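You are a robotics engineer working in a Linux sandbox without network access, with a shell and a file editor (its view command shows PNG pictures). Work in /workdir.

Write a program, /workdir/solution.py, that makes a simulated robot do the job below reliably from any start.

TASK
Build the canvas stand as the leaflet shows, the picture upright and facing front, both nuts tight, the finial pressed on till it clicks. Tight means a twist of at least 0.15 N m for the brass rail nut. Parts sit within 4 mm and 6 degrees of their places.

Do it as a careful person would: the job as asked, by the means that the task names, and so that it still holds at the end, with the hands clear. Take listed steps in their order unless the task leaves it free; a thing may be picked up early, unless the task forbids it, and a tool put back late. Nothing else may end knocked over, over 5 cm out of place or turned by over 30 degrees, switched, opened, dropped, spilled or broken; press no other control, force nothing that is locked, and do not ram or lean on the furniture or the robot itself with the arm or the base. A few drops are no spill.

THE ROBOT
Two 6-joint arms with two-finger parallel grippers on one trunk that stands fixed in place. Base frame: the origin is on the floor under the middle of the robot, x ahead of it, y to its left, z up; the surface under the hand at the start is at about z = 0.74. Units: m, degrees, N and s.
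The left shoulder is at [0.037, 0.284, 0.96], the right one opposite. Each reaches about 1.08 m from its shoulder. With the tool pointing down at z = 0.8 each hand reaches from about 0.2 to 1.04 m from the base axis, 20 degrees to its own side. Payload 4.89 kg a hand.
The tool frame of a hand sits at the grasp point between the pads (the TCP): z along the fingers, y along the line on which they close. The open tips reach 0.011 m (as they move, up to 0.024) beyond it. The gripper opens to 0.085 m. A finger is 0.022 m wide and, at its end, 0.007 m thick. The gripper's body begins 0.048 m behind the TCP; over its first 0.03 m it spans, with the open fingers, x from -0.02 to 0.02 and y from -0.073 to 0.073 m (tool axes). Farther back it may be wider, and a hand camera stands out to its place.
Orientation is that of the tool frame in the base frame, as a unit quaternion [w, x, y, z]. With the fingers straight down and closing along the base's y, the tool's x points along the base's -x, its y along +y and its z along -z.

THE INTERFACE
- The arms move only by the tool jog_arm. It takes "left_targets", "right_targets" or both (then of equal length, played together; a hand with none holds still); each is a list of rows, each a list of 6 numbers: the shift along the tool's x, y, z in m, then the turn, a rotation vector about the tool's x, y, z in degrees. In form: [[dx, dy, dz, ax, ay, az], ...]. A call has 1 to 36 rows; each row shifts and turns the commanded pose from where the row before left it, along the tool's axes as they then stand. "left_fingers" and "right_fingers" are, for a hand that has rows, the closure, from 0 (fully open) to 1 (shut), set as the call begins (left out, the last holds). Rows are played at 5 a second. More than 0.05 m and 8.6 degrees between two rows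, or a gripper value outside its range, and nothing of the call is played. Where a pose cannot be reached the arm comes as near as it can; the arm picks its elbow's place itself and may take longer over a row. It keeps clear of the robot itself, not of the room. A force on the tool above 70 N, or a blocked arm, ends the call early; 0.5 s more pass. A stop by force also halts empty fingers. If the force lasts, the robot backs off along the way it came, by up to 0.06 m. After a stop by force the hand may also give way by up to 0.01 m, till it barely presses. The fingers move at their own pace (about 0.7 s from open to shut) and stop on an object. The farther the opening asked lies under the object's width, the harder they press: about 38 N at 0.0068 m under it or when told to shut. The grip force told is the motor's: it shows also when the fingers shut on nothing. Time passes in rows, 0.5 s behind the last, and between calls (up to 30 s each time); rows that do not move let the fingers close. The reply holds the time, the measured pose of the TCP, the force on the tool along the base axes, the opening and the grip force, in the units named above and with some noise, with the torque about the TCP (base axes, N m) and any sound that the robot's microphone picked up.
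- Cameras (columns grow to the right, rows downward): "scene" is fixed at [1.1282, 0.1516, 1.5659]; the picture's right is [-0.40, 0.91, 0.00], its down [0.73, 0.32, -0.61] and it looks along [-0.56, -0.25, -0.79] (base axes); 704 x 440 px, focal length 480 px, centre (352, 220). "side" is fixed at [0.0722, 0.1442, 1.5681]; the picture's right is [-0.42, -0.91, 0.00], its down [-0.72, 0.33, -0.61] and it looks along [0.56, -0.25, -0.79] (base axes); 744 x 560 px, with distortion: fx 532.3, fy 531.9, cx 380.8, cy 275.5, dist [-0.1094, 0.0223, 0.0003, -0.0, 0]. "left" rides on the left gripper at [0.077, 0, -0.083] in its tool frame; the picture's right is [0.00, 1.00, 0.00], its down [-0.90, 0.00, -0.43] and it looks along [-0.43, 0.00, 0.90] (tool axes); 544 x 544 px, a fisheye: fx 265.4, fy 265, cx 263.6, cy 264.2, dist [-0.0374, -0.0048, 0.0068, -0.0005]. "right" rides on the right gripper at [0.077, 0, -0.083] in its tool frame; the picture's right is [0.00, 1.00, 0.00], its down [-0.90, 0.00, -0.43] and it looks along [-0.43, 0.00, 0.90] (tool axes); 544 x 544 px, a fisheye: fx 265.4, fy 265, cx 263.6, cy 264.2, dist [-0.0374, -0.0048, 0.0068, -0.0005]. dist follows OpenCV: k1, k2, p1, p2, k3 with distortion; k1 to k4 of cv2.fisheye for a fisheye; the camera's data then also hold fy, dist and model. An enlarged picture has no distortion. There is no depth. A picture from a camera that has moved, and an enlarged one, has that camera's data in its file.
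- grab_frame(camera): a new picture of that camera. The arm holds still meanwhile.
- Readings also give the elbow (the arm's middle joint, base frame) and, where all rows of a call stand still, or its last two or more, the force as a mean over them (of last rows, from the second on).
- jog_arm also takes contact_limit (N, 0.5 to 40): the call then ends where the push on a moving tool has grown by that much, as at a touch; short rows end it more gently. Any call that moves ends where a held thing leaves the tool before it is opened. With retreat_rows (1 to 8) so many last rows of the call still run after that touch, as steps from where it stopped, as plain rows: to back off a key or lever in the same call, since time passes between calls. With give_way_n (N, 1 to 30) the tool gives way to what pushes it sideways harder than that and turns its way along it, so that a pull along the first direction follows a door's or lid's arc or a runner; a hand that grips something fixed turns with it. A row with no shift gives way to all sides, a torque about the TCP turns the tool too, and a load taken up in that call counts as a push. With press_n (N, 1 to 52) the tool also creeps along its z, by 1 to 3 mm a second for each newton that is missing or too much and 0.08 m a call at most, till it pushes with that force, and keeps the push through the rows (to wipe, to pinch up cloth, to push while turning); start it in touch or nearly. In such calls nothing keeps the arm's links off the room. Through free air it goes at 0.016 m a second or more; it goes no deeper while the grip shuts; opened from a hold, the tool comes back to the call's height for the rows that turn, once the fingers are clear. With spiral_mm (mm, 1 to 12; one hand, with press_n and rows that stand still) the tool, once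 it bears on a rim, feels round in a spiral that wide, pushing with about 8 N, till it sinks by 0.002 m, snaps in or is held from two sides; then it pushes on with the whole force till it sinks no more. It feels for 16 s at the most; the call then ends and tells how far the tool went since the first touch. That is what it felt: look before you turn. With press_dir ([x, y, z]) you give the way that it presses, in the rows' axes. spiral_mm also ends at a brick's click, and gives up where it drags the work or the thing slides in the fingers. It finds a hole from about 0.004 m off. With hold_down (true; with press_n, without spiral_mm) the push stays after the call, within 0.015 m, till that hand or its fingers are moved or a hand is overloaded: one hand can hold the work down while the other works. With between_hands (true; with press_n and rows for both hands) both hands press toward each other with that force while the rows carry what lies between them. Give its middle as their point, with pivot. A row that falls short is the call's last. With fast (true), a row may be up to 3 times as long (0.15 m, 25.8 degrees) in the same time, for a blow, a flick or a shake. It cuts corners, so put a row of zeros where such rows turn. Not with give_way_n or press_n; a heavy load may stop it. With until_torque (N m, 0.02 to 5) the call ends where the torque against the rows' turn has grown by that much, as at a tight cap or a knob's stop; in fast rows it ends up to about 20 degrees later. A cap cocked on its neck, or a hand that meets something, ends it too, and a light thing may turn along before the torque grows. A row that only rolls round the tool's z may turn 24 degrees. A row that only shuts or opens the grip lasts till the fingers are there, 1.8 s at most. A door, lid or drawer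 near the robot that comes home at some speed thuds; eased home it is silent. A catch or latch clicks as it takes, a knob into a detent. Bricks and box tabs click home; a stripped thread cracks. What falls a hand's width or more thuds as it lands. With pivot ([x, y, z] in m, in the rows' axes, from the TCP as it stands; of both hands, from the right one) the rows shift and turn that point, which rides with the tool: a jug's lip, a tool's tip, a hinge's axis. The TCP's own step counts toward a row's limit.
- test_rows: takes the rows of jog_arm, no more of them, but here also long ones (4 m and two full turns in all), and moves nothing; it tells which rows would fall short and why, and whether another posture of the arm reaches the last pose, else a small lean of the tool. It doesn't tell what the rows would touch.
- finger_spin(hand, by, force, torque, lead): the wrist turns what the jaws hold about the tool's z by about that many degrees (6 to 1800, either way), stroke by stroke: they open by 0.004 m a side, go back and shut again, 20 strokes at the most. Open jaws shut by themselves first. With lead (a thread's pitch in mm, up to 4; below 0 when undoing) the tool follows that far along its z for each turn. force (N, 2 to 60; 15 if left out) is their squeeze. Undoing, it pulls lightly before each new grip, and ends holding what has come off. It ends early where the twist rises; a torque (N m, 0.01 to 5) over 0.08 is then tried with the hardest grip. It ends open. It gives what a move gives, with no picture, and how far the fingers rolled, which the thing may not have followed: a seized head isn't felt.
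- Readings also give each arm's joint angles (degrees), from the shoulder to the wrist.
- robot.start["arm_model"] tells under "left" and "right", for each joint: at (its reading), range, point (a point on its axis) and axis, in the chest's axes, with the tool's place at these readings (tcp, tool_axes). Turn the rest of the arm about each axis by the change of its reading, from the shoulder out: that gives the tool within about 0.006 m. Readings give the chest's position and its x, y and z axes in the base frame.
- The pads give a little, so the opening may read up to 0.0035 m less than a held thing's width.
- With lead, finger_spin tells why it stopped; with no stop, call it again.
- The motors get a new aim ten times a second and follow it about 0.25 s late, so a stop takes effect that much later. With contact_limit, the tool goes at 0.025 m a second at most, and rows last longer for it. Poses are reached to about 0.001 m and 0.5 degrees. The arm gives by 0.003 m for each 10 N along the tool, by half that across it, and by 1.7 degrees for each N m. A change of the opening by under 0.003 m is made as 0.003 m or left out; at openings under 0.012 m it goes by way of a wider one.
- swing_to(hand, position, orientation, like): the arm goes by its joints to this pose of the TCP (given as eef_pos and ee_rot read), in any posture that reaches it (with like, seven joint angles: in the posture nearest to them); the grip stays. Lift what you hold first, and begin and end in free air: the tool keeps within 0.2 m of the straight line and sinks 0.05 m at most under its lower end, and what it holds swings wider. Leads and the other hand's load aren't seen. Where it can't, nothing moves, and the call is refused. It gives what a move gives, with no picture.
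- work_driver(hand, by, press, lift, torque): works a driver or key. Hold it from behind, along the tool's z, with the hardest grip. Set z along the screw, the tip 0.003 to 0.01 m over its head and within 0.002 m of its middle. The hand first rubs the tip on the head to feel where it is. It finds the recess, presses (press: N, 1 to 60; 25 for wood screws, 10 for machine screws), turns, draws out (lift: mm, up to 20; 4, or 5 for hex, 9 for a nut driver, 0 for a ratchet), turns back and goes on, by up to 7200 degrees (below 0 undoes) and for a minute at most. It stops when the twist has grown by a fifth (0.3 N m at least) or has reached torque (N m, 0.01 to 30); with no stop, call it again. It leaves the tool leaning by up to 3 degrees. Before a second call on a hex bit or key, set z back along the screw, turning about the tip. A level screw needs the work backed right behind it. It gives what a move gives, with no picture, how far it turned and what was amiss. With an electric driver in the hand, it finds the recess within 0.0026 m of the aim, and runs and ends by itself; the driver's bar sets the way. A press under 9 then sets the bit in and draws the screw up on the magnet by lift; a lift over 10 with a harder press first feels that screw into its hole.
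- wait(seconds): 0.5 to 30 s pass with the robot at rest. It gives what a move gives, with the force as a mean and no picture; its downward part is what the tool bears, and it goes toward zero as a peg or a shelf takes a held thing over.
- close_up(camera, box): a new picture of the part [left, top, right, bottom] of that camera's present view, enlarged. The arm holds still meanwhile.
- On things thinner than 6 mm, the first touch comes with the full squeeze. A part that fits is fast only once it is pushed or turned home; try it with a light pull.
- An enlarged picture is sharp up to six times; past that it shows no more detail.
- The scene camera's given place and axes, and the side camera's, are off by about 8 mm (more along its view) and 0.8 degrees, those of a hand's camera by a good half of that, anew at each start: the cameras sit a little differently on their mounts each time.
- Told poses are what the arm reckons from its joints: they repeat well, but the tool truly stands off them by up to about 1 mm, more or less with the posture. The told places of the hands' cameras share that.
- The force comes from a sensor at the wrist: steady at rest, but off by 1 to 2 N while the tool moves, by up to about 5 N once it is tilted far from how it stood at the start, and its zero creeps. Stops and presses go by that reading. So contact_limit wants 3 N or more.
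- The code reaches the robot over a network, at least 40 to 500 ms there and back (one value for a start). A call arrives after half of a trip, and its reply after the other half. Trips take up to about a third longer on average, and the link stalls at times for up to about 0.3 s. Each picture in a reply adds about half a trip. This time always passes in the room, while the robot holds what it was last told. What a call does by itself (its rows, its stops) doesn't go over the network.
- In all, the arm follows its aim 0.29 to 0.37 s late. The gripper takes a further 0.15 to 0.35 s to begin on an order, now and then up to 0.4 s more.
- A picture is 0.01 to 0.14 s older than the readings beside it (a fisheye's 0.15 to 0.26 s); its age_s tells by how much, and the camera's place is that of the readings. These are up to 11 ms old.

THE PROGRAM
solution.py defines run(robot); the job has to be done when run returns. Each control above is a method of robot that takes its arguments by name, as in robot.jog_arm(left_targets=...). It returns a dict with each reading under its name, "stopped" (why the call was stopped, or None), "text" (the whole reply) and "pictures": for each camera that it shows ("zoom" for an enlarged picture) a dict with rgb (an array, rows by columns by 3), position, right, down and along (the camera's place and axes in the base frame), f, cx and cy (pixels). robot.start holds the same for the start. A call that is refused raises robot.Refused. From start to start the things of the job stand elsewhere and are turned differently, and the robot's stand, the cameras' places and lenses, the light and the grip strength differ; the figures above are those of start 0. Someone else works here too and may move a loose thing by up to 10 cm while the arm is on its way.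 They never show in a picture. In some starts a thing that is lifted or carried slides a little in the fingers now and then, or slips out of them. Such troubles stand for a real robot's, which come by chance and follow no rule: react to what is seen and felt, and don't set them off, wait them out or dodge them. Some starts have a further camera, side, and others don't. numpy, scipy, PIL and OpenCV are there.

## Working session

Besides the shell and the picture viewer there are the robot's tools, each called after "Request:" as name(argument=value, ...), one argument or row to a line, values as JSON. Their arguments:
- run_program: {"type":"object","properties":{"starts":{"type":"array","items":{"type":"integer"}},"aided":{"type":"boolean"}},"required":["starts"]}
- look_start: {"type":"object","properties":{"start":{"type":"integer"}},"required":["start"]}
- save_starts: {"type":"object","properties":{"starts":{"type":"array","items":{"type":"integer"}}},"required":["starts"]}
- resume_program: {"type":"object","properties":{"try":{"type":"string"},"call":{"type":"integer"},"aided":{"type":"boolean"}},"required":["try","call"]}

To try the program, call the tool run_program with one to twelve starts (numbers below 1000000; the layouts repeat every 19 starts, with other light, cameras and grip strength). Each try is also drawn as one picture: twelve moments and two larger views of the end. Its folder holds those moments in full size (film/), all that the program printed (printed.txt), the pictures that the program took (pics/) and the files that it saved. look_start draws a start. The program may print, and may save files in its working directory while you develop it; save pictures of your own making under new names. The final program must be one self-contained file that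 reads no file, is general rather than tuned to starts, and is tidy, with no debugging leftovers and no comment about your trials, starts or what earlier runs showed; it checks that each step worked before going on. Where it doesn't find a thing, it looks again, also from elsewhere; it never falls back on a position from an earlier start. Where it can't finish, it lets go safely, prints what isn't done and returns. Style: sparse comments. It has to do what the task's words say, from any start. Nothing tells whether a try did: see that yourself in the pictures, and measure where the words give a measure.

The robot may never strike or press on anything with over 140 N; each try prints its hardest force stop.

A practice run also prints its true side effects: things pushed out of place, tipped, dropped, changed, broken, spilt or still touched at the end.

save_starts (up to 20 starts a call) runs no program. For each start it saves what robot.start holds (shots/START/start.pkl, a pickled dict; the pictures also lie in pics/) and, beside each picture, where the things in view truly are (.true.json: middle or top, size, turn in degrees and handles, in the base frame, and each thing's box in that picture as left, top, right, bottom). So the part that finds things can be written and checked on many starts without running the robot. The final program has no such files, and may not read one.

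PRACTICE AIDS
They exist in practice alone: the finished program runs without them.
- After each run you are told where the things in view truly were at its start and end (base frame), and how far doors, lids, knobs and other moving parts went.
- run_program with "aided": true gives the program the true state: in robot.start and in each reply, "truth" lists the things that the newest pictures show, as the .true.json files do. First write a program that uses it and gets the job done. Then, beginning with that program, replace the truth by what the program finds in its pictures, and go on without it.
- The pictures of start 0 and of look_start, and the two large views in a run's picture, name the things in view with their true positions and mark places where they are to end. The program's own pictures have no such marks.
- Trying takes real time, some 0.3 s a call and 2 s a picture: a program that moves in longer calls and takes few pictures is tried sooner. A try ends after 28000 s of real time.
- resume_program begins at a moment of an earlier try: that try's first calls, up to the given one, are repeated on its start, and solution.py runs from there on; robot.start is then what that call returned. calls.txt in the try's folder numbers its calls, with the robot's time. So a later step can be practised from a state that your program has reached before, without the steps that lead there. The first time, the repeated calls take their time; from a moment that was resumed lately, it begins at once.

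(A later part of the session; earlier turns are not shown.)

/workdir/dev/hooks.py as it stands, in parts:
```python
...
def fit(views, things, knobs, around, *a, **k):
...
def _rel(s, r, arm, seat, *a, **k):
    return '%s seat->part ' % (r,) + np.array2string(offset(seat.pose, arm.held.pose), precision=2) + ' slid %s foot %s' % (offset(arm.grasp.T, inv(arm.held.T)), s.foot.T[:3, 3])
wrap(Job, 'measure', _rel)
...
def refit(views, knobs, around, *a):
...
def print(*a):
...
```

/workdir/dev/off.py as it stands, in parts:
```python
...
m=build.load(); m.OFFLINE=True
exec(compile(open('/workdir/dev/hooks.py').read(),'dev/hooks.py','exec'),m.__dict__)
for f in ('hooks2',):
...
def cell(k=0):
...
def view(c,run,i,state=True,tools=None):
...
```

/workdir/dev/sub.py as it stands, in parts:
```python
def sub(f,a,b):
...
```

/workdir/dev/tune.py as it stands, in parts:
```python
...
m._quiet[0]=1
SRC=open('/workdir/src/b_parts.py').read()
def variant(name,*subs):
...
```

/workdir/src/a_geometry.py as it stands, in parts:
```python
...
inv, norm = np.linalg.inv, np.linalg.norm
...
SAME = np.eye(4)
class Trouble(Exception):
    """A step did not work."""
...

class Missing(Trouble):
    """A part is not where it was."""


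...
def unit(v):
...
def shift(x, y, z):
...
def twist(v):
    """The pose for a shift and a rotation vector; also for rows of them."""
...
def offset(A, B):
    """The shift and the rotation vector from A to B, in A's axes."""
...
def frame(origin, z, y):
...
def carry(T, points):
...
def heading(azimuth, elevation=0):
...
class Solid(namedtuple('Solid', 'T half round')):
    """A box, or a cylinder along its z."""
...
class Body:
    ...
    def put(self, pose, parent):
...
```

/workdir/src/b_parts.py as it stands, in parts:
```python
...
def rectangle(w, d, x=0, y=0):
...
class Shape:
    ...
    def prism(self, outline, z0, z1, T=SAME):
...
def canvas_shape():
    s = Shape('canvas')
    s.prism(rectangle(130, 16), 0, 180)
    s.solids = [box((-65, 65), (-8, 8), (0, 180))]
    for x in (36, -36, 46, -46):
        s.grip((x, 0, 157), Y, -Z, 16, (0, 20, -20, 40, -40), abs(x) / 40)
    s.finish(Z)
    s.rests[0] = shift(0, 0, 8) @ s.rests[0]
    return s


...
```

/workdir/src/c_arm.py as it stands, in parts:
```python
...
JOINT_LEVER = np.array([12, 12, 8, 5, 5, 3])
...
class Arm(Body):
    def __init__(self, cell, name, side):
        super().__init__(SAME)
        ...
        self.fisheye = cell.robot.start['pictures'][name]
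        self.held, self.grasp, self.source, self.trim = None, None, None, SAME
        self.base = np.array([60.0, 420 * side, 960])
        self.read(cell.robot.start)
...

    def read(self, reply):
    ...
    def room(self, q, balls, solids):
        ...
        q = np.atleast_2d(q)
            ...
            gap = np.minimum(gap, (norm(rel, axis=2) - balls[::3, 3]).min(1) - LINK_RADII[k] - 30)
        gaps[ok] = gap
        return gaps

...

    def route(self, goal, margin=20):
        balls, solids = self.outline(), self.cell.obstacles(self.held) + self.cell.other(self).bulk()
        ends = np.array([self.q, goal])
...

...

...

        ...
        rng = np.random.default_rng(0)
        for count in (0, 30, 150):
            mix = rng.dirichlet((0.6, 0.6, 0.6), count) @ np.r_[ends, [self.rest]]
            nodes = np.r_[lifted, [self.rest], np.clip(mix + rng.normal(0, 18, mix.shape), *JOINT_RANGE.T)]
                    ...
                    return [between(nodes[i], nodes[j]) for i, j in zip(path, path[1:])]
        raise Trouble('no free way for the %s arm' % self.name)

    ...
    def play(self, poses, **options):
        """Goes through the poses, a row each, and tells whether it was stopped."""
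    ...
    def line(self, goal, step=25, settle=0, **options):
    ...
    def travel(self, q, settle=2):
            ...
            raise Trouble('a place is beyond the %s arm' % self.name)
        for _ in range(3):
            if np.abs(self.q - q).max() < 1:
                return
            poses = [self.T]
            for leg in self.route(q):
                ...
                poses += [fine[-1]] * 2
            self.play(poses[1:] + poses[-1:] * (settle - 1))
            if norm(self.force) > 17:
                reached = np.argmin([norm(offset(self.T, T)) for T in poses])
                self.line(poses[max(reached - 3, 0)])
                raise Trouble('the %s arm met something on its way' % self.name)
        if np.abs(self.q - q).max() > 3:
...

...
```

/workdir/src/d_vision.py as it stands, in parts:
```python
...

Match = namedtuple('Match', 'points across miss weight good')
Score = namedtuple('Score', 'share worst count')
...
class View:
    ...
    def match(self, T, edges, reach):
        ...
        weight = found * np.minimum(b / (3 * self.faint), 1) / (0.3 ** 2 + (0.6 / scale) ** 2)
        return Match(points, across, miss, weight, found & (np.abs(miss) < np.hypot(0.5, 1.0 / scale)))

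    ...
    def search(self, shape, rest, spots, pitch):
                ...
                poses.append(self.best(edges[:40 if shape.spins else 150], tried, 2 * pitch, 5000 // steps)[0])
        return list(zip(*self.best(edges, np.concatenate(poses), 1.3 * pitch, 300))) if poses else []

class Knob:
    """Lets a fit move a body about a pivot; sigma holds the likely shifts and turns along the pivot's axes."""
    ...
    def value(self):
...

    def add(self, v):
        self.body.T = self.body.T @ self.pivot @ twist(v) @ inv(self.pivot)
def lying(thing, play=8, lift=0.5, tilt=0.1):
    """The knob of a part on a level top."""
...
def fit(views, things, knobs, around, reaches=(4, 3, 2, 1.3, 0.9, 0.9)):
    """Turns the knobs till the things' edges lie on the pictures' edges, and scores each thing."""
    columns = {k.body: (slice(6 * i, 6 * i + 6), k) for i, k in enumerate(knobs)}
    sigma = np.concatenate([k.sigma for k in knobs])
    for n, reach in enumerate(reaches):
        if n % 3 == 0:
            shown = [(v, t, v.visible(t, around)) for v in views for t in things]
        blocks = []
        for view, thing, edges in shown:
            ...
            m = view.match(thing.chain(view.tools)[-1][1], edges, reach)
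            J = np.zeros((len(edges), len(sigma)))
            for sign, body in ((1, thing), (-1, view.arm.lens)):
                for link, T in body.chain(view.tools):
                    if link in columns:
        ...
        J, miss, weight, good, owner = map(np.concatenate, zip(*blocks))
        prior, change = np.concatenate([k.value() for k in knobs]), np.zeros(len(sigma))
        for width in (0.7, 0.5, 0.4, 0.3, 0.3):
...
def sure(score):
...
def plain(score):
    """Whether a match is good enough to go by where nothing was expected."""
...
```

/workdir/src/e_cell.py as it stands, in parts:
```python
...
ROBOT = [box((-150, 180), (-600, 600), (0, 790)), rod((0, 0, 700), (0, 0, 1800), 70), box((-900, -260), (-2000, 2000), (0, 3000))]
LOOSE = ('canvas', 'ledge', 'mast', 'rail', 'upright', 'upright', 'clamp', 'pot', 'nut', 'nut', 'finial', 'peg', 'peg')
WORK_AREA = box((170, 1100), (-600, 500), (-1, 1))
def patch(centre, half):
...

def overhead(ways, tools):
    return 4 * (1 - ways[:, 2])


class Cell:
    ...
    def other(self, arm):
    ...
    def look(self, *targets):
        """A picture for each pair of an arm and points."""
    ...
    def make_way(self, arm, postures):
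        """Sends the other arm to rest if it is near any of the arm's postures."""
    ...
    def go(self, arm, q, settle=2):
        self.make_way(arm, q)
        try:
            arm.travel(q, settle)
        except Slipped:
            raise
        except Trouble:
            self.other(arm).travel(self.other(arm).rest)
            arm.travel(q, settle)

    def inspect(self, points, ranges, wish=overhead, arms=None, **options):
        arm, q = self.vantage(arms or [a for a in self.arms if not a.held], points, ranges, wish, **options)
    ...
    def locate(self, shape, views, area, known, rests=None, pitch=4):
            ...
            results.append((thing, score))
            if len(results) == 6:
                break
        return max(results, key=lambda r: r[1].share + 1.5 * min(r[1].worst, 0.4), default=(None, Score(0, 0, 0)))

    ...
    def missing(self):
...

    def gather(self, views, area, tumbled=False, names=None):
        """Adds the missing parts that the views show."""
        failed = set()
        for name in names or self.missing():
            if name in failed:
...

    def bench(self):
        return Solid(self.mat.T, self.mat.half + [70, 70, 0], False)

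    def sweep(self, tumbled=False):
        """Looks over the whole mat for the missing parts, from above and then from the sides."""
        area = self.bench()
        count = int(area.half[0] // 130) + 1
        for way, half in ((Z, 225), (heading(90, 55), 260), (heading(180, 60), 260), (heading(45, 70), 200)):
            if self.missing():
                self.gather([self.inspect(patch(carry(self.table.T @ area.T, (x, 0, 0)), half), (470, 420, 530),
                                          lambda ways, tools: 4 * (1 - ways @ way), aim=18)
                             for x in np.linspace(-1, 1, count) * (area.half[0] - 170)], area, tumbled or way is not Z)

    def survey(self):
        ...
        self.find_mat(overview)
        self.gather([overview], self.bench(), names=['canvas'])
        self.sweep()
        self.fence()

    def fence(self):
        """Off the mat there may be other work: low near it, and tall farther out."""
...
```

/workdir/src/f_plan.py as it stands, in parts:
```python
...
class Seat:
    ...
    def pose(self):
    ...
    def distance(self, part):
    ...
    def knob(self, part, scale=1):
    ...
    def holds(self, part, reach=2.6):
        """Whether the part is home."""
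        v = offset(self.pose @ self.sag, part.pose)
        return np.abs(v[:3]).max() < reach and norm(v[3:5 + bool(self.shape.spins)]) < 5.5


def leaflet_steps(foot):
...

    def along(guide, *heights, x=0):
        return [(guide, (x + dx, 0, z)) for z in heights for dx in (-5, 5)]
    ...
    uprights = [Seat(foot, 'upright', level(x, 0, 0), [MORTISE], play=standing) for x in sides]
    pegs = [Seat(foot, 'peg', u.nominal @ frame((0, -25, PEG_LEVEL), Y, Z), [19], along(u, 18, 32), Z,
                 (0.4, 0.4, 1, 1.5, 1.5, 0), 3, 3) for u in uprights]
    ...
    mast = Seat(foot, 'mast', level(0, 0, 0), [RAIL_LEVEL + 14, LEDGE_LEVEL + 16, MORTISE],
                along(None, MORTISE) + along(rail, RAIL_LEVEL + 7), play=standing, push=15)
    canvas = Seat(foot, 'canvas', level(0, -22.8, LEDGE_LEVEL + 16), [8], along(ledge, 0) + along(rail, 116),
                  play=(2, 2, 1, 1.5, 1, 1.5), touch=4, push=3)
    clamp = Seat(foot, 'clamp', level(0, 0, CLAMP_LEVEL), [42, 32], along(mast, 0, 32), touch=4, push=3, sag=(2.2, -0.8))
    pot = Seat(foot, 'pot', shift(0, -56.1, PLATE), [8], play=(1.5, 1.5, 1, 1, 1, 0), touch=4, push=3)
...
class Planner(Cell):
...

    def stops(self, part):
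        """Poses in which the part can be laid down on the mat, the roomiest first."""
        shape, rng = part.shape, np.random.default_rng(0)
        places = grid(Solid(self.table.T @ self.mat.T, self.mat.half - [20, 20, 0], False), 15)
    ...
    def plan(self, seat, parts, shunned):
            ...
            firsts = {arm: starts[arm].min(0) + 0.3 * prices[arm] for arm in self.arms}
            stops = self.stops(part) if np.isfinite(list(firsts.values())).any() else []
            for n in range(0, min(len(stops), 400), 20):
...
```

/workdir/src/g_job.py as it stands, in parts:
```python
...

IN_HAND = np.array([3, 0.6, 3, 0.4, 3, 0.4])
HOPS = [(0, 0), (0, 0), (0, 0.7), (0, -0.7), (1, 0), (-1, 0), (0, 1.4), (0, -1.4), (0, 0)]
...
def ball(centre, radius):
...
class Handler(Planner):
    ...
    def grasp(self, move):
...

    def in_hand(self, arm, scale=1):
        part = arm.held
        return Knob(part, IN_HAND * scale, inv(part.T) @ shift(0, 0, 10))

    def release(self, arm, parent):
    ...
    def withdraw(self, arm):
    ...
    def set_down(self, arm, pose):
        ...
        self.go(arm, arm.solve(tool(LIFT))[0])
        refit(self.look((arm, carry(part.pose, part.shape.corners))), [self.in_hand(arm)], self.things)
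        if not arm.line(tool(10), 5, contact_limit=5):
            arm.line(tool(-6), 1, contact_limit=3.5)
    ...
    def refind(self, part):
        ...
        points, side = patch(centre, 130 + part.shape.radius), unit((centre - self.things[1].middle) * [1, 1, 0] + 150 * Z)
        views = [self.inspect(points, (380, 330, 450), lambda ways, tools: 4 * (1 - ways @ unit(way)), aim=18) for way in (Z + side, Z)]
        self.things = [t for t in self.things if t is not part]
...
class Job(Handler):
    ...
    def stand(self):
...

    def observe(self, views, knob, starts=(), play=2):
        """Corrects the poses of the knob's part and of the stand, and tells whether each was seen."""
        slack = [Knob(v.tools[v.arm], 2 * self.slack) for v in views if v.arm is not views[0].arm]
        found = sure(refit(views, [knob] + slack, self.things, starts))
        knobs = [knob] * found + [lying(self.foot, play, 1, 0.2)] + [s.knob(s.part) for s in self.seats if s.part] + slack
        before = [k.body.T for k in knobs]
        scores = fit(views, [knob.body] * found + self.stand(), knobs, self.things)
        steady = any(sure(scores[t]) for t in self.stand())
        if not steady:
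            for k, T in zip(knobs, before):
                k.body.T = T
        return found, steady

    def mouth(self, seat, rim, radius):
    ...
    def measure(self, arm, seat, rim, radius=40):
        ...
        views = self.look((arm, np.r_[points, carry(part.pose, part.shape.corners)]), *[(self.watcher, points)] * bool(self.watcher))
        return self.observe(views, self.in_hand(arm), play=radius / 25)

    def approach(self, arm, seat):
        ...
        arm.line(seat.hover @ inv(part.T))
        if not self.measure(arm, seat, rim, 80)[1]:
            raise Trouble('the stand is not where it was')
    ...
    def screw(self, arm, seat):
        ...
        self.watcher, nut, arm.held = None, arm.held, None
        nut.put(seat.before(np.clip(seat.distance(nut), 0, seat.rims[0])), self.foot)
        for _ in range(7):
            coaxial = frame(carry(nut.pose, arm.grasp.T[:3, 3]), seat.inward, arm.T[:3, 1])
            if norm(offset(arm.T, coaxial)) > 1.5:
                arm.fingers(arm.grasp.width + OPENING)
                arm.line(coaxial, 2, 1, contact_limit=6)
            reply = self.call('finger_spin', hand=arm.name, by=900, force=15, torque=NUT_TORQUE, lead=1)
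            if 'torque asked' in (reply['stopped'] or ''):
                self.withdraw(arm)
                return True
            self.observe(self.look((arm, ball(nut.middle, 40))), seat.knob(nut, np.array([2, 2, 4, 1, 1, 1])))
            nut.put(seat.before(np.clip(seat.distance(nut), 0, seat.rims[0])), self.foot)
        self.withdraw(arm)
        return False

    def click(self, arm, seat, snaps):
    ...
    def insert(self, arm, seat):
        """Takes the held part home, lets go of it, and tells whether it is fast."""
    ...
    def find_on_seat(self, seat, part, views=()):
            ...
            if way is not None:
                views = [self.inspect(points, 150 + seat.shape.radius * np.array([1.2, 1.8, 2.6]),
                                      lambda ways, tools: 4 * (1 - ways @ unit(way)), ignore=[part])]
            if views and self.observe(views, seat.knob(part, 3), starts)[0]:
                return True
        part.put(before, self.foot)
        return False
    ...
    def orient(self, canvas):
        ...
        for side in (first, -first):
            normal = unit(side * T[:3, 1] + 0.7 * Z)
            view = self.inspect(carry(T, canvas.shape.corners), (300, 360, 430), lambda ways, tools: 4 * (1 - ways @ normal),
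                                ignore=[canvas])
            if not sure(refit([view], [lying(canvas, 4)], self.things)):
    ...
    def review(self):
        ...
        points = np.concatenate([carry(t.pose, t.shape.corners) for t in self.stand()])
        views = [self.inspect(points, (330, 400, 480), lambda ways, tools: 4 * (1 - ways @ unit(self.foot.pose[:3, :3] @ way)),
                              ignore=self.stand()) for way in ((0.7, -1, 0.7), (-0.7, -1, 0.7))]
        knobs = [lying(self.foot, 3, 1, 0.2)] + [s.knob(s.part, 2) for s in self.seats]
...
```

```bash
cd /workdir; python3 - <<'E'
import sys; sys.path.insert(0,'dev')
from sub import sub
sub('src/a_geometry.py','''class Missing(Trouble):''','''class NoWay(Trouble):
    """An arm has no free way."""


class Missing(Trouble):''')
# routes
sub('src/c_arm.py','''    def route(self, goal, margin=20):
''','''    def route(self, goal):
        """Straight legs through the joints' space, as roomy as they can be had."""
''')
sub('src/c_arm.py','''        for count in (0, 30, 150):
''','''        for count, margin in ((0, 20), (30, 20), (30, 12), (150, 12), (150, 7)):
''')
sub('src/c_arm.py',"raise Trouble('no free way for the %s arm' % self.name)","raise NoWay('no free way for the %s arm' % self.name)")
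sub('src/c_arm.py','''        for _ in range(3):
            if np.abs(self.q - q).max() < 1:
                return
''','''        for _ in range(2):
            if np.abs(self.q - q).max() < 1:
                return
''')
sub('src/c_arm.py','''            self.play(poses[1:] + poses[-1:] * (settle - 1))
            if norm(self.force) > 17:
                reached = np.argmin([norm(offset(self.T, T)) for T in poses])
                self.line(poses[max(reached - 3, 0)])
                raise''','''            if self.play(poses[1:] + poses[-1:] * (settle - 1)) or norm(self.force) > 17:
                self.bumps.append(self.q)
                reached = np.argmin([norm(offset(self.T, T)) for T in poses])
                for T in poses[:reached][:-6:-1]:
                    self.line(T)
                raise''')
sub('src/c_arm.py','''        gaps[ok] = gap
''','''        gaps[ok] = np.min([gap] + [norm((q[ok] - bump) * JOINT_LEVER, axis=1) - 50 for bump in self.bumps], 0)
''')
sub('src/c_arm.py','''        self.held, self.grasp, self.source, self.trim = None, None, None, SAME
''','''        self.held, self.grasp, self.source, self.trim, self.bumps = None, None, None, SAME, []
''')
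sub('src/e_cell.py','''        self.make_way(arm, q)
        try:
            arm.travel(q, settle)
        except Slipped:
            raise
        except Trouble:
            self.other(arm).travel(self.other(arm).rest)
            arm.travel(q, settle)
''','''        """Moves the arm, after sending one or both to rest if there is no way otherwise."""
        for parked in ([], [self.other(arm)], [arm, self.other(arm)]):
            try:
                for idle in parked:
                    idle.travel(idle.rest)
                self.make_way(arm, q)
                return arm.travel(q, settle)
            except NoWay:
                if len(parked) == 2:
                    raise
''')
# search
sub('src/e_cell.py','''            if len(results) == 6:
                break
''','''            if len(results) >= 16 or len(results) >= 5 and any(plain(s) for _, s in results):
                break
''')
sub('src/d_vision.py',"np.concatenate(poses), 1.3 * pitch, 300)","np.concatenate(poses), 1.3 * pitch, 600)")
sub('src/e_cell.py',"LOOSE = ('canvas', 'ledge', 'mast', 'rail', 'upright', 'upright', 'clamp', 'pot', 'nut', 'nut', 'finial', 'peg', 'peg')",
"LOOSE = ('ledge', 'mast', 'rail', 'upright', 'upright', 'clamp', 'pot', 'nut', 'nut', 'finial', 'peg', 'peg', 'canvas')")
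sub('src/e_cell.py','''    def gather(self, views, area, tumbled=False, names=None):''','''    def gather(self, views, area, tumbled=False):''')
sub('src/e_cell.py','for name in names or self.missing():','for name in self.missing():')
sub('src/e_cell.py','''    def sweep(self, tumbled=False):
        """Looks over the whole mat for the missing parts, from above and then from the sides."""
        area = self.bench()
        count = int(area.half[0] // 130) + 1
        for way, half in ((Z, 225), (heading(90, 55), 260), (heading(180, 60), 260), (heading(45, 70), 200)):
            if self.missing():
                self.gather([self.inspect(patch(carry(self.table.T @ area.T, (x, 0, 0)), half), (470, 420, 530),
                                          lambda ways, tools: 4 * (1 - ways @ way), aim=18)
                             for x in np.linspace(-1, 1, count) * (area.half[0] - 170)], area, tumbled or way is not Z)
''','''    def sweep(self, tumbled=False):
        """Looks over the whole mat for the missing parts: from above, more widely, and then from the sides."""
        area = Solid(self.mat.T, self.mat.half + [70, 70, 0], False)
        for way, half, count in ((Z, 225, 4), (heading(90, 70), 420, 3), (heading(90, 55), 280, 4), (heading(180, 60), 360, 4)):
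            if self.missing():
                views = [self.inspect(patch(carry(self.table.T @ area.T, (x, 0, 0)), half), (470, 420, 530), along(way), aim=18)
                         for x in np.linspace(-1, 1, count) * (area.half[0] - 170)]
                self.gather(views, area, tumbled or way is not Z)
''')
sub('src/e_cell.py','''    def bench(self):
        return Solid(self.mat.T, self.mat.half + [70, 70, 0], False)

''','')
sub('src/e_cell.py','''        self.gather([overview], self.bench(), names=['canvas'])
        self.sweep()
''','''        self.sweep()
        if self.missing():
            raise Trouble('no %s was found' % self.missing()[0])
''')
sub('src/e_cell.py','''def overhead(ways, tools):
    return 4 * (1 - ways[:, 2])
''','''def along(way):
    """The wish to look from that side."""
    return lambda ways, tools: 4 * (1 - ways @ unit(way))
''')
sub('src/e_cell.py','wish=overhead','wish=along(Z)')
s=open('src/f_plan.py').read()
import re
s=s.replace('def along(guide','def guided(guide').replace('along(u,','guided(u,').replace('along(None','guided(None').replace('along(rail','guided(rail').replace('along(ledge','guided(ledge').replace('along(mast','guided(mast')
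open('src/f_plan.py','w').write(s)
sub('src/g_job.py','lambda ways, tools: 4 * (1 - ways @ unit(way)), aim=18','along(way), aim=18')
sub('src/g_job.py','''np.array([1.2, 1.8, 2.6]),
                                      lambda ways, tools: 4 * (1 - ways @ unit(way)), ignore=[part])]''','''np.array([1.2, 1.8, 2.6]), along(way), ignore=[part])]''')
sub('src/g_job.py','''lambda ways, tools: 4 * (1 - ways @ normal),
                                ignore=[canvas])''','along(normal), ignore=[canvas])')
sub('src/g_job.py','normal = unit(side * T[:3, 1] + 0.7 * Z)','normal = side * T[:3, 1] + 0.7 * Z')
sub('src/g_job.py','''lambda ways, tools: 4 * (1 - ways @ unit(self.foot.pose[:3, :3] @ way)),
                              ignore=self.stand()) for way''','''along(self.foot.pose[:3, :3] @ way), ignore=self.stand())
                 for way''')
# canvas edges that the block or the ledge's lip hides
sub('src/b_parts.py','''    s.prism(rectangle(130, 16), 0, 180)
''','''    s.prism(rectangle(130, 16), 0, 180)
    s.edges = [e for e in s.edges if e[2] > 0 or abs(e[0]) > 42]
''')
# swell
sub('src/d_vision.py',"Match = namedtuple('Match', 'points across miss weight good')","Match = namedtuple('Match', 'points across outward miss weight good')")
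sub('src/d_vision.py','''        return Match(points, across, miss,''','''        outward = np.clip(((edges[:, 6:9] + edges[:, 9:12]) @ T[:3, :3].T * across).sum(1), -1, 1)
        return Match(points, across, outward, miss,''')
sub('src/d_vision.py','''    """Turns the knobs till the things' edges lie on the pictures' edges, and scores each thing."""
    columns = {k.body: (slice(6 * i, 6 * i + 6), k) for i, k in enumerate(knobs)}
    sigma = np.concatenate([k.sigma for k in knobs])
''','''    """Turns the knobs till the things' edges lie on the pictures' edges, and scores each thing.

    Each thing may look a little swollen, so that its size in a picture is not taken for its distance.
    """
    columns = {k.body: (slice(6 * i, 6 * i + 6), k) for i, k in enumerate(knobs)}
    sigma = np.concatenate([k.sigma for k in knobs] + [[0.3] * len(things)])
''')
sub('src/d_vision.py','''            J = np.zeros((len(edges), len(sigma)))
''','''            J = np.zeros((len(edges), len(sigma)))
            J[:, things.index(thing) - len(things)] = m.outward
''')
sub('src/d_vision.py','np.concatenate([k.value() for k in knobs]), np.zeros(len(sigma))','np.concatenate([k.value() for k in knobs] + [[0] * len(things)]), np.zeros(len(sigma))')
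sub('src/d_vision.py','''    def add(self, v):''','''    def limit(self, times):
        self.body.T = self.start @ self.pivot @ twist(np.clip(self.value(), -times * self.sigma, times * self.sigma)) @ inv(self.pivot)

    def add(self, v):''')
# holds
sub('src/f_plan.py','''        """Whether the part is home."""
        v = offset(self.pose @ self.sag, part.pose)
        return np.abs(v[:3]).max() < reach and norm(v[3:5 + bool(self.shape.spins)]) < 5.5
''','''        """Whether the part is home. Only the canvas is free to stand aside; the others are guided once they are in."""
        v = offset(self.pose @ self.sag, part.pose)
        aside = reach if self.shape.name == 'canvas' else 6
        return abs(v[2]) < reach and np.abs(v[:2]).max() < aside and norm(v[3:5 + bool(self.shape.spins)]) < 5.5
''')
# in hand
sub('src/g_job.py','IN_HAND = np.array([3, 0.6, 3, 0.4, 3, 0.4])','FIRM, SLIDING = (0.8, 0.5, 0.8, 0.3, 1, 0.3), (3, 0.6, 3, 0.4, 3, 0.4)')
sub('src/g_job.py','''    def in_hand(self, arm, scale=1):
        part = arm.held
        return Knob(part, IN_HAND * scale, inv(part.T) @ shift(0, 0, 10))
''','''    def in_hand(self, arm, views, knobs=()):
        """Corrects the held part's pose, and gives its knob. A slide is believed only where it fits plainly better."""
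        part = arm.held
        firm, sliding = (Knob(part, sigma, inv(part.T) @ shift(0, 0, 10)) for sigma in (FIRM, SLIDING))
        share, kept = fit(views, [part], [firm, *knobs], self.things)[part].share, part.T
        score = refit(views, [sliding, *knobs], self.things) if share < 0.85 else None
        if score and sure(score) and score.share > share + 0.1:
            return Knob(part, FIRM, firm.pivot)
        part.T = kept if share > 0.4 else firm.start
        return firm
''')
sub('src/g_job.py','''        refit(self.look((arm, carry(part.pose, part.shape.corners))), [self.in_hand(arm)], self.things)
''','''        self.in_hand(arm, self.look((arm, carry(part.pose, part.shape.corners))))
''')
sub('src/g_job.py','''    def observe(self, views, knob, starts=(), play=2):
        """Corrects the poses of the knob's part and of the stand, and tells whether each was seen."""
        slack = [Knob(v.tools[v.arm], 2 * self.slack) for v in views if v.arm is not views[0].arm]
        found = sure(refit(views, [knob] + slack, self.things, starts))
        knobs = [knob] * found + [lying(self.foot, play, 1, 0.2)] + [s.knob(s.part) for s in self.seats if s.part] + slack
        before = [k.body.T for k in knobs]
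        scores = fit(views, [knob.body] * found + self.stand(), knobs, self.things)
        steady = any(sure(scores[t]) for t in self.stand())
        if not steady:
            for k, T in zip(knobs, before):
                k.body.T = T
        return found, steady
''','''    def second_camera(self, views):
        """The knobs for how far the arms disagree."""
        return [Knob(v.tools[v.arm], 2 * self.slack, start=v.told) for v in views if v.arm is not views[0].arm]

    def observe(self, views, knob, guides=(), play=2):
        """Corrects the poses of the knob's part, the foot and the guiding seats' parts; tells whether the stand was seen."""
        fitted = {s: s.knob(s.part) for s in self.seats if s.part}
        knobs = [knob, lying(self.foot, play, 1, 0.2), *fitted.values(), *self.second_camera(views)]
        before = {k.body: k.body.T for k in knobs}
        scores = fit(views, [knob.body] + self.stand(), knobs, self.things)
        steady = any(sure(scores[t]) for t in self.stand())
        for seat, k in fitted.items():
            k.limit(1.7)
            if seat not in guides:
                seat.part.T = before[seat.part]
        if not steady:
            for body, T in before.items():
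                body.T = T
        return steady
''')
sub('src/g_job.py','''        return self.observe(views, self.in_hand(arm), play=radius / 25)
''','''        knob = self.in_hand(arm, views, self.second_camera(views))
        return self.observe(views, knob, [guide for guide, _ in seat.anchors], radius / 25)
''')
sub('src/g_job.py','if not self.measure(arm, seat, rim, 80)[1]:','if not self.measure(arm, seat, rim, 80):')
sub('src/g_job.py','''            if views and self.observe(views, seat.knob(part, 3), starts)[0]:
                return True
''','''            knob = seat.knob(part, 3)
            if views and sure(refit(views, [knob, *self.second_camera(views)], self.things, starts)):
                self.observe(views, knob)
                return True
''')
sub('src/g_job.py','''        nut.put(seat.before(np.clip(seat.distance(nut), 0, seat.rims[0])), self.foot)
        for _ in range(7):
            coaxial = frame(carry(nut.pose, arm.grasp.T[:3, 3]), seat.inward, arm.T[:3, 1])
            if norm(offset(arm.T, coaxial)) > 1.5:
''','''        height = np.clip(seat.distance(nut), 0, seat.rims[0])
        for _ in range(5):
            nut.put(seat.before(height), self.foot)
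            coaxial = frame(carry(nut.pose, arm.grasp.T[:3, 3]), seat.inward, arm.T[:3, 1])
            if norm(offset(arm.T, coaxial)) > 1.5:
''')
sub('src/g_job.py','''            if 'torque asked' in (reply['stopped'] or ''):
                self.withdraw(arm)
                return True
            self.observe(self.look((arm, ball(nut.middle, 40))), seat.knob(nut, np.array([2, 2, 4, 1, 1, 1])))
            nut.put(seat.before(np.clip(seat.distance(nut), 0, seat.rims[0])), self.foot)
        self.withdraw(arm)
        return False
''','''            tight, height = 'torque asked' in (reply['stopped'] or ''), max(height - 2.5, 0)
            if tight:
                break
        self.withdraw(arm)
        return tight
''')
# a different stop after each setback
sub('src/f_plan.py','''    def stops(self, part):
        """Poses in which the part can be laid down on the mat, the roomiest first."""
        shape, rng = part.shape, np.random.default_rng(0)''','''    def stops(self, part, seed):
        """Poses in which the part can be laid down on the mat, the roomiest first."""
        shape, rng = part.shape, np.random.default_rng(seed)''')
sub('src/f_plan.py','self.stops(part) if','self.stops(part, len(shunned)) if')
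sub('dev/hooks.py',"'%s seat->part ' % (r,)","'%s seat->part ' % (r,)")
E
grep -n "lambda ways" src/*.py; cat > /tmp/t3.py <<'E'
import sys; sys.path.insert(0,'/workdir/dev')
from off import *
lg=m.log; m.log=lambda *a:None
# canvas search after the flat parts, in the recorded sweep views and overview
for run,ids in (('021_start101',(12,13,14,15)),('020_start31',(12,13,14,15))):
    c=cell(0); view(c,run,12); c.things=c.things[:2]
    vs=[view(c,run,i,False) for i in ids]; ov=view(c,run,1,False)
    area=m.Solid(c.mat.T,c.mat.half+[70,70,0],False)
    t=time.time(); c.gather(vs,area); print(run,c.missing(),time.time()-t)
    m.log=lg; c.gather([ov],area); m.log=lambda *a:None
E
python3 /tmp/t3.py
```

```text
src/e_cell.py:19:    return lambda ways, tools: 4 * (1 - ways @ unit(way))
021_start101 ['pot', 'canvas'] 26.87870955467224Traceback (most recent call last):
  File "/tmp/t3.py", line 10, in <module>
    m.log=lg; c.gather([ov],area); m.log=lambda *a:None
              ~~~~~~~~^^^^^^^^^^^
  File "src/e_cell.py", line 214, in gather
    thing, score = self.locate(shape, views, area, self.things, shape.rests if tumbled else None)
                   ~~~~~~~~~~~^^^^^^^^^^^^^^^^^^^^^^^^^^^^^^^^^^^^^^^^^^^^^^^^^^^^^^^^^^^^^^^^^^^
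  File "dev/hooks.py", line 63, in _locate
    log('locate', shape.name, [v.id for v in views], '(%.2f %.2f %d)' % tuple(s), t and t.middle, t and t.pose[:3, 0].round(2).tolist(), t and t.up, '%.1fs' % (_tm.process_time() - t0))
    ~~~^^^^^^^^^^^^^^^^^^^^^^^^^^^^^^^^^^^^^^^^^^^^^^^^^^^^^^^^^^^^^^^^^^^^^^^^^^^^^^^^^^^^^^^^^^^^^^^^^^^^^^^^^^^^^^^^^^^^^^^^^^^^^^^^^^^^^^^^^^^^^^^^^^^^^^^^^^^^^^^^^^^^^^^^^^^^^^^^^^
  File "dev/hooks.py", line 9, in log
    else: print(t)
          ~~~~~^^^
  File "dev/hooks.py", line 132, in print
    log('PRINT', *a); _print('[%d c%d]' % (_S['clock'], _S['ncall']), *a)
    ~~~^^^^^^^^^^^^^
  File "dev/hooks.py", line 9, in log
    else: print(t)
          ~~~~~^^^
  File "dev/hooks.py", line 132, in print
    log('PRINT', *a); _print('[%d c%d]' % (_S['clock'], _S['ncall']), *a)
    ~~~^^^^^^^^^^^^^
  File "dev/hooks.py", line 9, in log
    else: print(t)
          ~~~~~^^^
  File "dev/hooks.py", line 132, in print
    log('PRINT', *a); _print('[%d c%d]' % (_S['clock'], _S['ncall']), *a)
    ~~~^^^^^^^^^^^^^
  File "dev/hooks.py", line 9, in log
    else: print(t)
          ~~~~~^^^
  File "dev/hooks.py", line 132, in print
    log('PRINT', *a); _print('[%d c%d]' % (_S['clock'], _S['ncall']), *a)
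    ~~~^^^^^^^^^^^^^
  File "dev/hooks.py", line 9, in log
    else: print(t)
          ~~~~~^^^
  File "dev/hooks.py", line 132, in print
    log('PRINT', *a); _print('[%d c%d]' % (_S['clock'], _S['ncall']), *a)
    ~~~^^^^^^^^^^^^^
  File "dev/hooks.py", line 9, in log
    else: print(t)
          ~~~~~^^^
  File "dev/hooks.py", line 132, in print
    log('PRINT', *a); _print('[%d c%d]' % (_S['clock'], _S['ncall']), *a)
    ~~~^^^^^^^^^^^^^
  File "dev/hooks.py", line 9, in log
    else: print(t)
          ~~~~~^^^
  File "dev/hooks.py", line 132, in print
    log('PRINT', *a); _print('[%d c%d]' % (_S['clock'], _S['ncall']), *a)
    ~~~^^^^^^^^^^^^^
  File "dev/hooks.py", line 9, in log
    else: print(t)
          ~~~~~^^^
  File "dev/hooks.py", line 132, in print
    log('PRINT', *a); _print('[%d c%d]' % (_S['clock'], _S['ncall']), *a)
    ~~~^^^^^^^^^^^^^
  File "dev/hooks.py", line 9, in log
    else: print(t)
          ~~~~~^^^
  File "dev/hooks.py", line 132, in print
    log('PRINT', *a); _print('[%d c%d]' % (_S['clock'], _S['ncall']), *a)
    ~~~^^^^^^^^^^^^^
  File "dev/hooks.py", line 9, in log
    else: print(t)
          ~~~~~^^^
  File "dev/hooks.py", line 132, in print
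    log('PRINT', *a); _print('[%d c%d]' % (_S['clock'], _S['ncall']), *a)
    ~~~^^^^^^^^^^^^^
  File "dev/hooks.py", line 9, in log
    else: print(t)
          ~~~~~^^^
  File "dev/hooks.py", line 132, in print
    log('PRINT', *a); _print('[%d c%d]' % (_S['clock'], _S['ncall']), *a)
    ~~~^^^^^^^^^^^^^
  File "dev/hooks.py", line 9, in log
    else: print(t)
          ~~~~~^^^
  File "dev/hooks.py", line 132, in print
    log('PRINT', *a); _print('[%d c%d]' % (_S['clock'], _S['ncall']), *a)
    ~~~^^^^^^^^^^^^^
  File "dev/hooks.py", line 9, in log
    else: print(t)
          ~~~~~^^^
  File "dev/hooks.py", line 132, in print
    log('PRINT', *a); _print('[%d c%d]' % (_S['clock'], _S['ncall']), *a)
    ~~~^^^^^^^^^^^^^
  File "dev/hooks.py", line 9, in log
    else: print(t)
          ~~~~~^^^
  File "dev/hooks.py", line 132, in print
    log('PRINT', *a); _print('[%d c%d]' % (_S['clock'], _S['ncall']), *a)
    ~~~^^^^^^^^^^^^^
  File "dev/hooks.py", line 9, in log
    else: print(t)
          ~~~~~^^^
  File "dev/hooks.py", line 132, in print
    log('PRINT', *a); _print('[%d c%d]' % (_S['clock'], _S['ncall']), *a)
    ~~~^^^^^^^^^^^^^
  File "dev/hooks.py", line 9, in log
    else: print(t)
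          ~~~~~^^^
  File "dev/hooks.py", line 132, in print
    log('PRINT', *a); _print('[%d c%d]' % (_S['clock'], _S['ncall']), *a)
    ~~~^^^^^^^^^^^^^
  File "dev/hooks.py", line 9, in log
    else: print(t)
          ~~~~~^^^
  File "dev/hooks.py", line 132, in print
    log('PRINT', *a); _print('[%d c%d]' % (_S['clock'], _S['ncall']), *a)
    ~~~^^^^^^^^^^^^^
  File "dev/hooks.py", line 9, in log
    else: print(t)
          ~~~~~^^^
  File "dev/hooks.py", line 132, in print
    log('PRINT', *a); _print('[%d c%d]' % (_S['clock'], _S['ncall']), *a)
    ~~~^^^^^^^^^^^^^
  File "dev/hooks.py", line 9, in log
    else: print(t)
          ~~~~~^^^
  File "dev/hooks.py", line 132, in print
    log('PRINT', *a); _print('[%d c%d]' % (_S['clock'], _S['ncall']), *a)
    ~~~^^^^^^^^^^^^^
  File "dev/hooks.py", line 9, in log
    else: print(t)
          ~~~~~^^^
  File "dev/hooks.py", line 132, in print
    log('PRINT', *a); _print('[%d c%d]' % (_S['clock'], _S['ncall']), *a)
    ~~~^^^^^^^^^^^^^
  File "dev/hooks.py", line 9, in log
    else: print(t)
          ~~~~~^^^
  File "dev/hooks.py", line 132, in print
    log('PRINT', *a); _print('[%d c%d]' % (_S['clock'], _S['ncall']), *a)
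    ~~~^^^^^^^^^^^^^
  File "dev/hooks.py", line 9, in log
    else: print(t)
          ~~~~~^^^
  File "dev/hooks.py", line 132, in print
    log('PRINT', *a); _print('[%d c%d]' % (_S['clock'], _S['ncall']), *a)
    ~~~^^^^^^^^^^^^^
  File "dev/hooks.py", line 9, in log
    else: print(t)
          ~~~~~^^^
  File "dev/hooks.py", line 132, in print
    log('PRINT', *a); _print('[%d c%d]' % (_S['clock'], _S['ncall']), *a)
    ~~~^^^^^^^^^^^^^
  File "dev/hooks.py", line 9, in log
    else: print(t)
          ~~~~~^^^
  File "dev/hooks.py", line 132, in print
    log('PRINT', *a); _print('[%d c%d]' % (_S['clock'], _S['ncall']), *a)
    ~~~^^^^^^^^^^^^^
  File "dev/hooks.py", line 9, in log
    else: print(t)
          ~~~~~^^^
  File "dev/hooks.py", line 132, in print
    log('PRINT', *a); _print('[%d c%d]' % (_S['clock'], _S['ncall']), *a)
    ~~~^^^^^^^^^^^^^
  File "dev/hooks.py", line 9, in log
    else: print(t)
          ~~~~~^^^
  File "dev/hooks.py", line 132, in print
    log('PRINT', *a); _print('[%d c%d]' % (_S['clock'], _S['ncall']), *a)
    ~~~^^^^^^^^^^^^^
  File "dev/hooks.py", line 9, in log
    else: print(t)
          ~~~~~^^^
  File "dev/hooks.py", line 132, in print
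    log('PRINT', *a); _print('[%d c%d]' % (_S['clock'], _S['ncall']), *a)
    ~~~^^^^^^^^^^^^^
  File "dev/hooks.py", line 9, in log
    else: print(t)
          ~~~~~^^^
  File "dev/hooks.py", line 132, in print
    log('PRINT', *a); _print('[%d c%d]' % (_S['clock'], _S['ncall']), *a)
    ~~~^^^^^^^^^^^^^
  File "dev/hooks.py", line 9, in log
    else: print(t)
          ~~~~~^^^
  File "dev/hooks.py", line 132, in print
    log('PRINT', *a); _print('[%d c%d]' % (_S['clock'], _S['ncall']), *a)
    ~~~^^^^^^^^^^^^^
  File "dev/hooks.py", line 9, in log
    else: print(t)
          ~~~~~^^^
  File "dev/hooks.py", line 132, in print
    log('PRINT', *a); _print('[%d c%d]' % (_S['clock'], _S['ncall']), *a)
    ~~~^^^^^^^^^^^^^
  File "dev/hooks.py", line 9, in log
    else: print(t)
          ~~~~~^^^
  File "dev/hooks.py", line 132, in print
    log('PRINT', *a); _print('[%d c%d]' % (_S['clock'], _S['ncall']), *a)
    ~~~^^^^^^^^^^^^^
  File "dev/hooks.py", line 9, in log
    else: print(t)
          ~~~~~^^^
  File "dev/hooks.py", line 132, in print
    log('PRINT', *a); _print('[%d c%d]' % (_S['clock'], _S['ncall']), *a)
    ~~~^^^^^^^^^^^^^
  File "dev/hooks.py", line 9, in log
    else: print(t)
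          ~~~~~^^^
  File "dev/hooks.py", line 132, in print
    log('PRINT', *a); _print('[%d c%d]' % (_S['clock'], _S['ncall']), *a)
    ~~~^^^^^^^^^^^^^
  File "dev/hooks.py", line 9, in log
    else: print(t)
          ~~~~~^^^
  File "dev/hooks.py", line 132, in print
    log('PRINT', *a); _print('[%d c%d]' % (_S['clock'], _S['ncall']), *a)
    ~~~^^^^^^^^^^^^^
  File "dev/hooks.py", line 9, in log
    else: print(t)
          ~~~~~^^^
  File "dev/hooks.py", line 132, in print
    log('PRINT', *a); _print('[%d c%d]' % (_S['clock'], _S['ncall']), *a)
    ~~~^^^^^^^^^^^^^
  File "dev/hooks.py", line 9, in log
    else: print(t)
          ~~~~~^^^
  File "dev/hooks.py", line 132, in print
    log('PRINT', *a); _print('[%d c%d]' % (_S['clock'], _S['ncall']), *a)
    ~~~^^^^^^^^^^^^^
  File "dev/hooks.py", line 9, in log
    else: print(t)
          ~~~~~^^^
  File "dev/hooks.py", line 132, in print
    log('PRINT', *a); _print('[%d c%d]' % (_S['clock'], _S['ncall']), *a)
    ~~~^^^^^^^^^^^^^
  File "dev/hooks.py", line 9, in log
    else: print(t)
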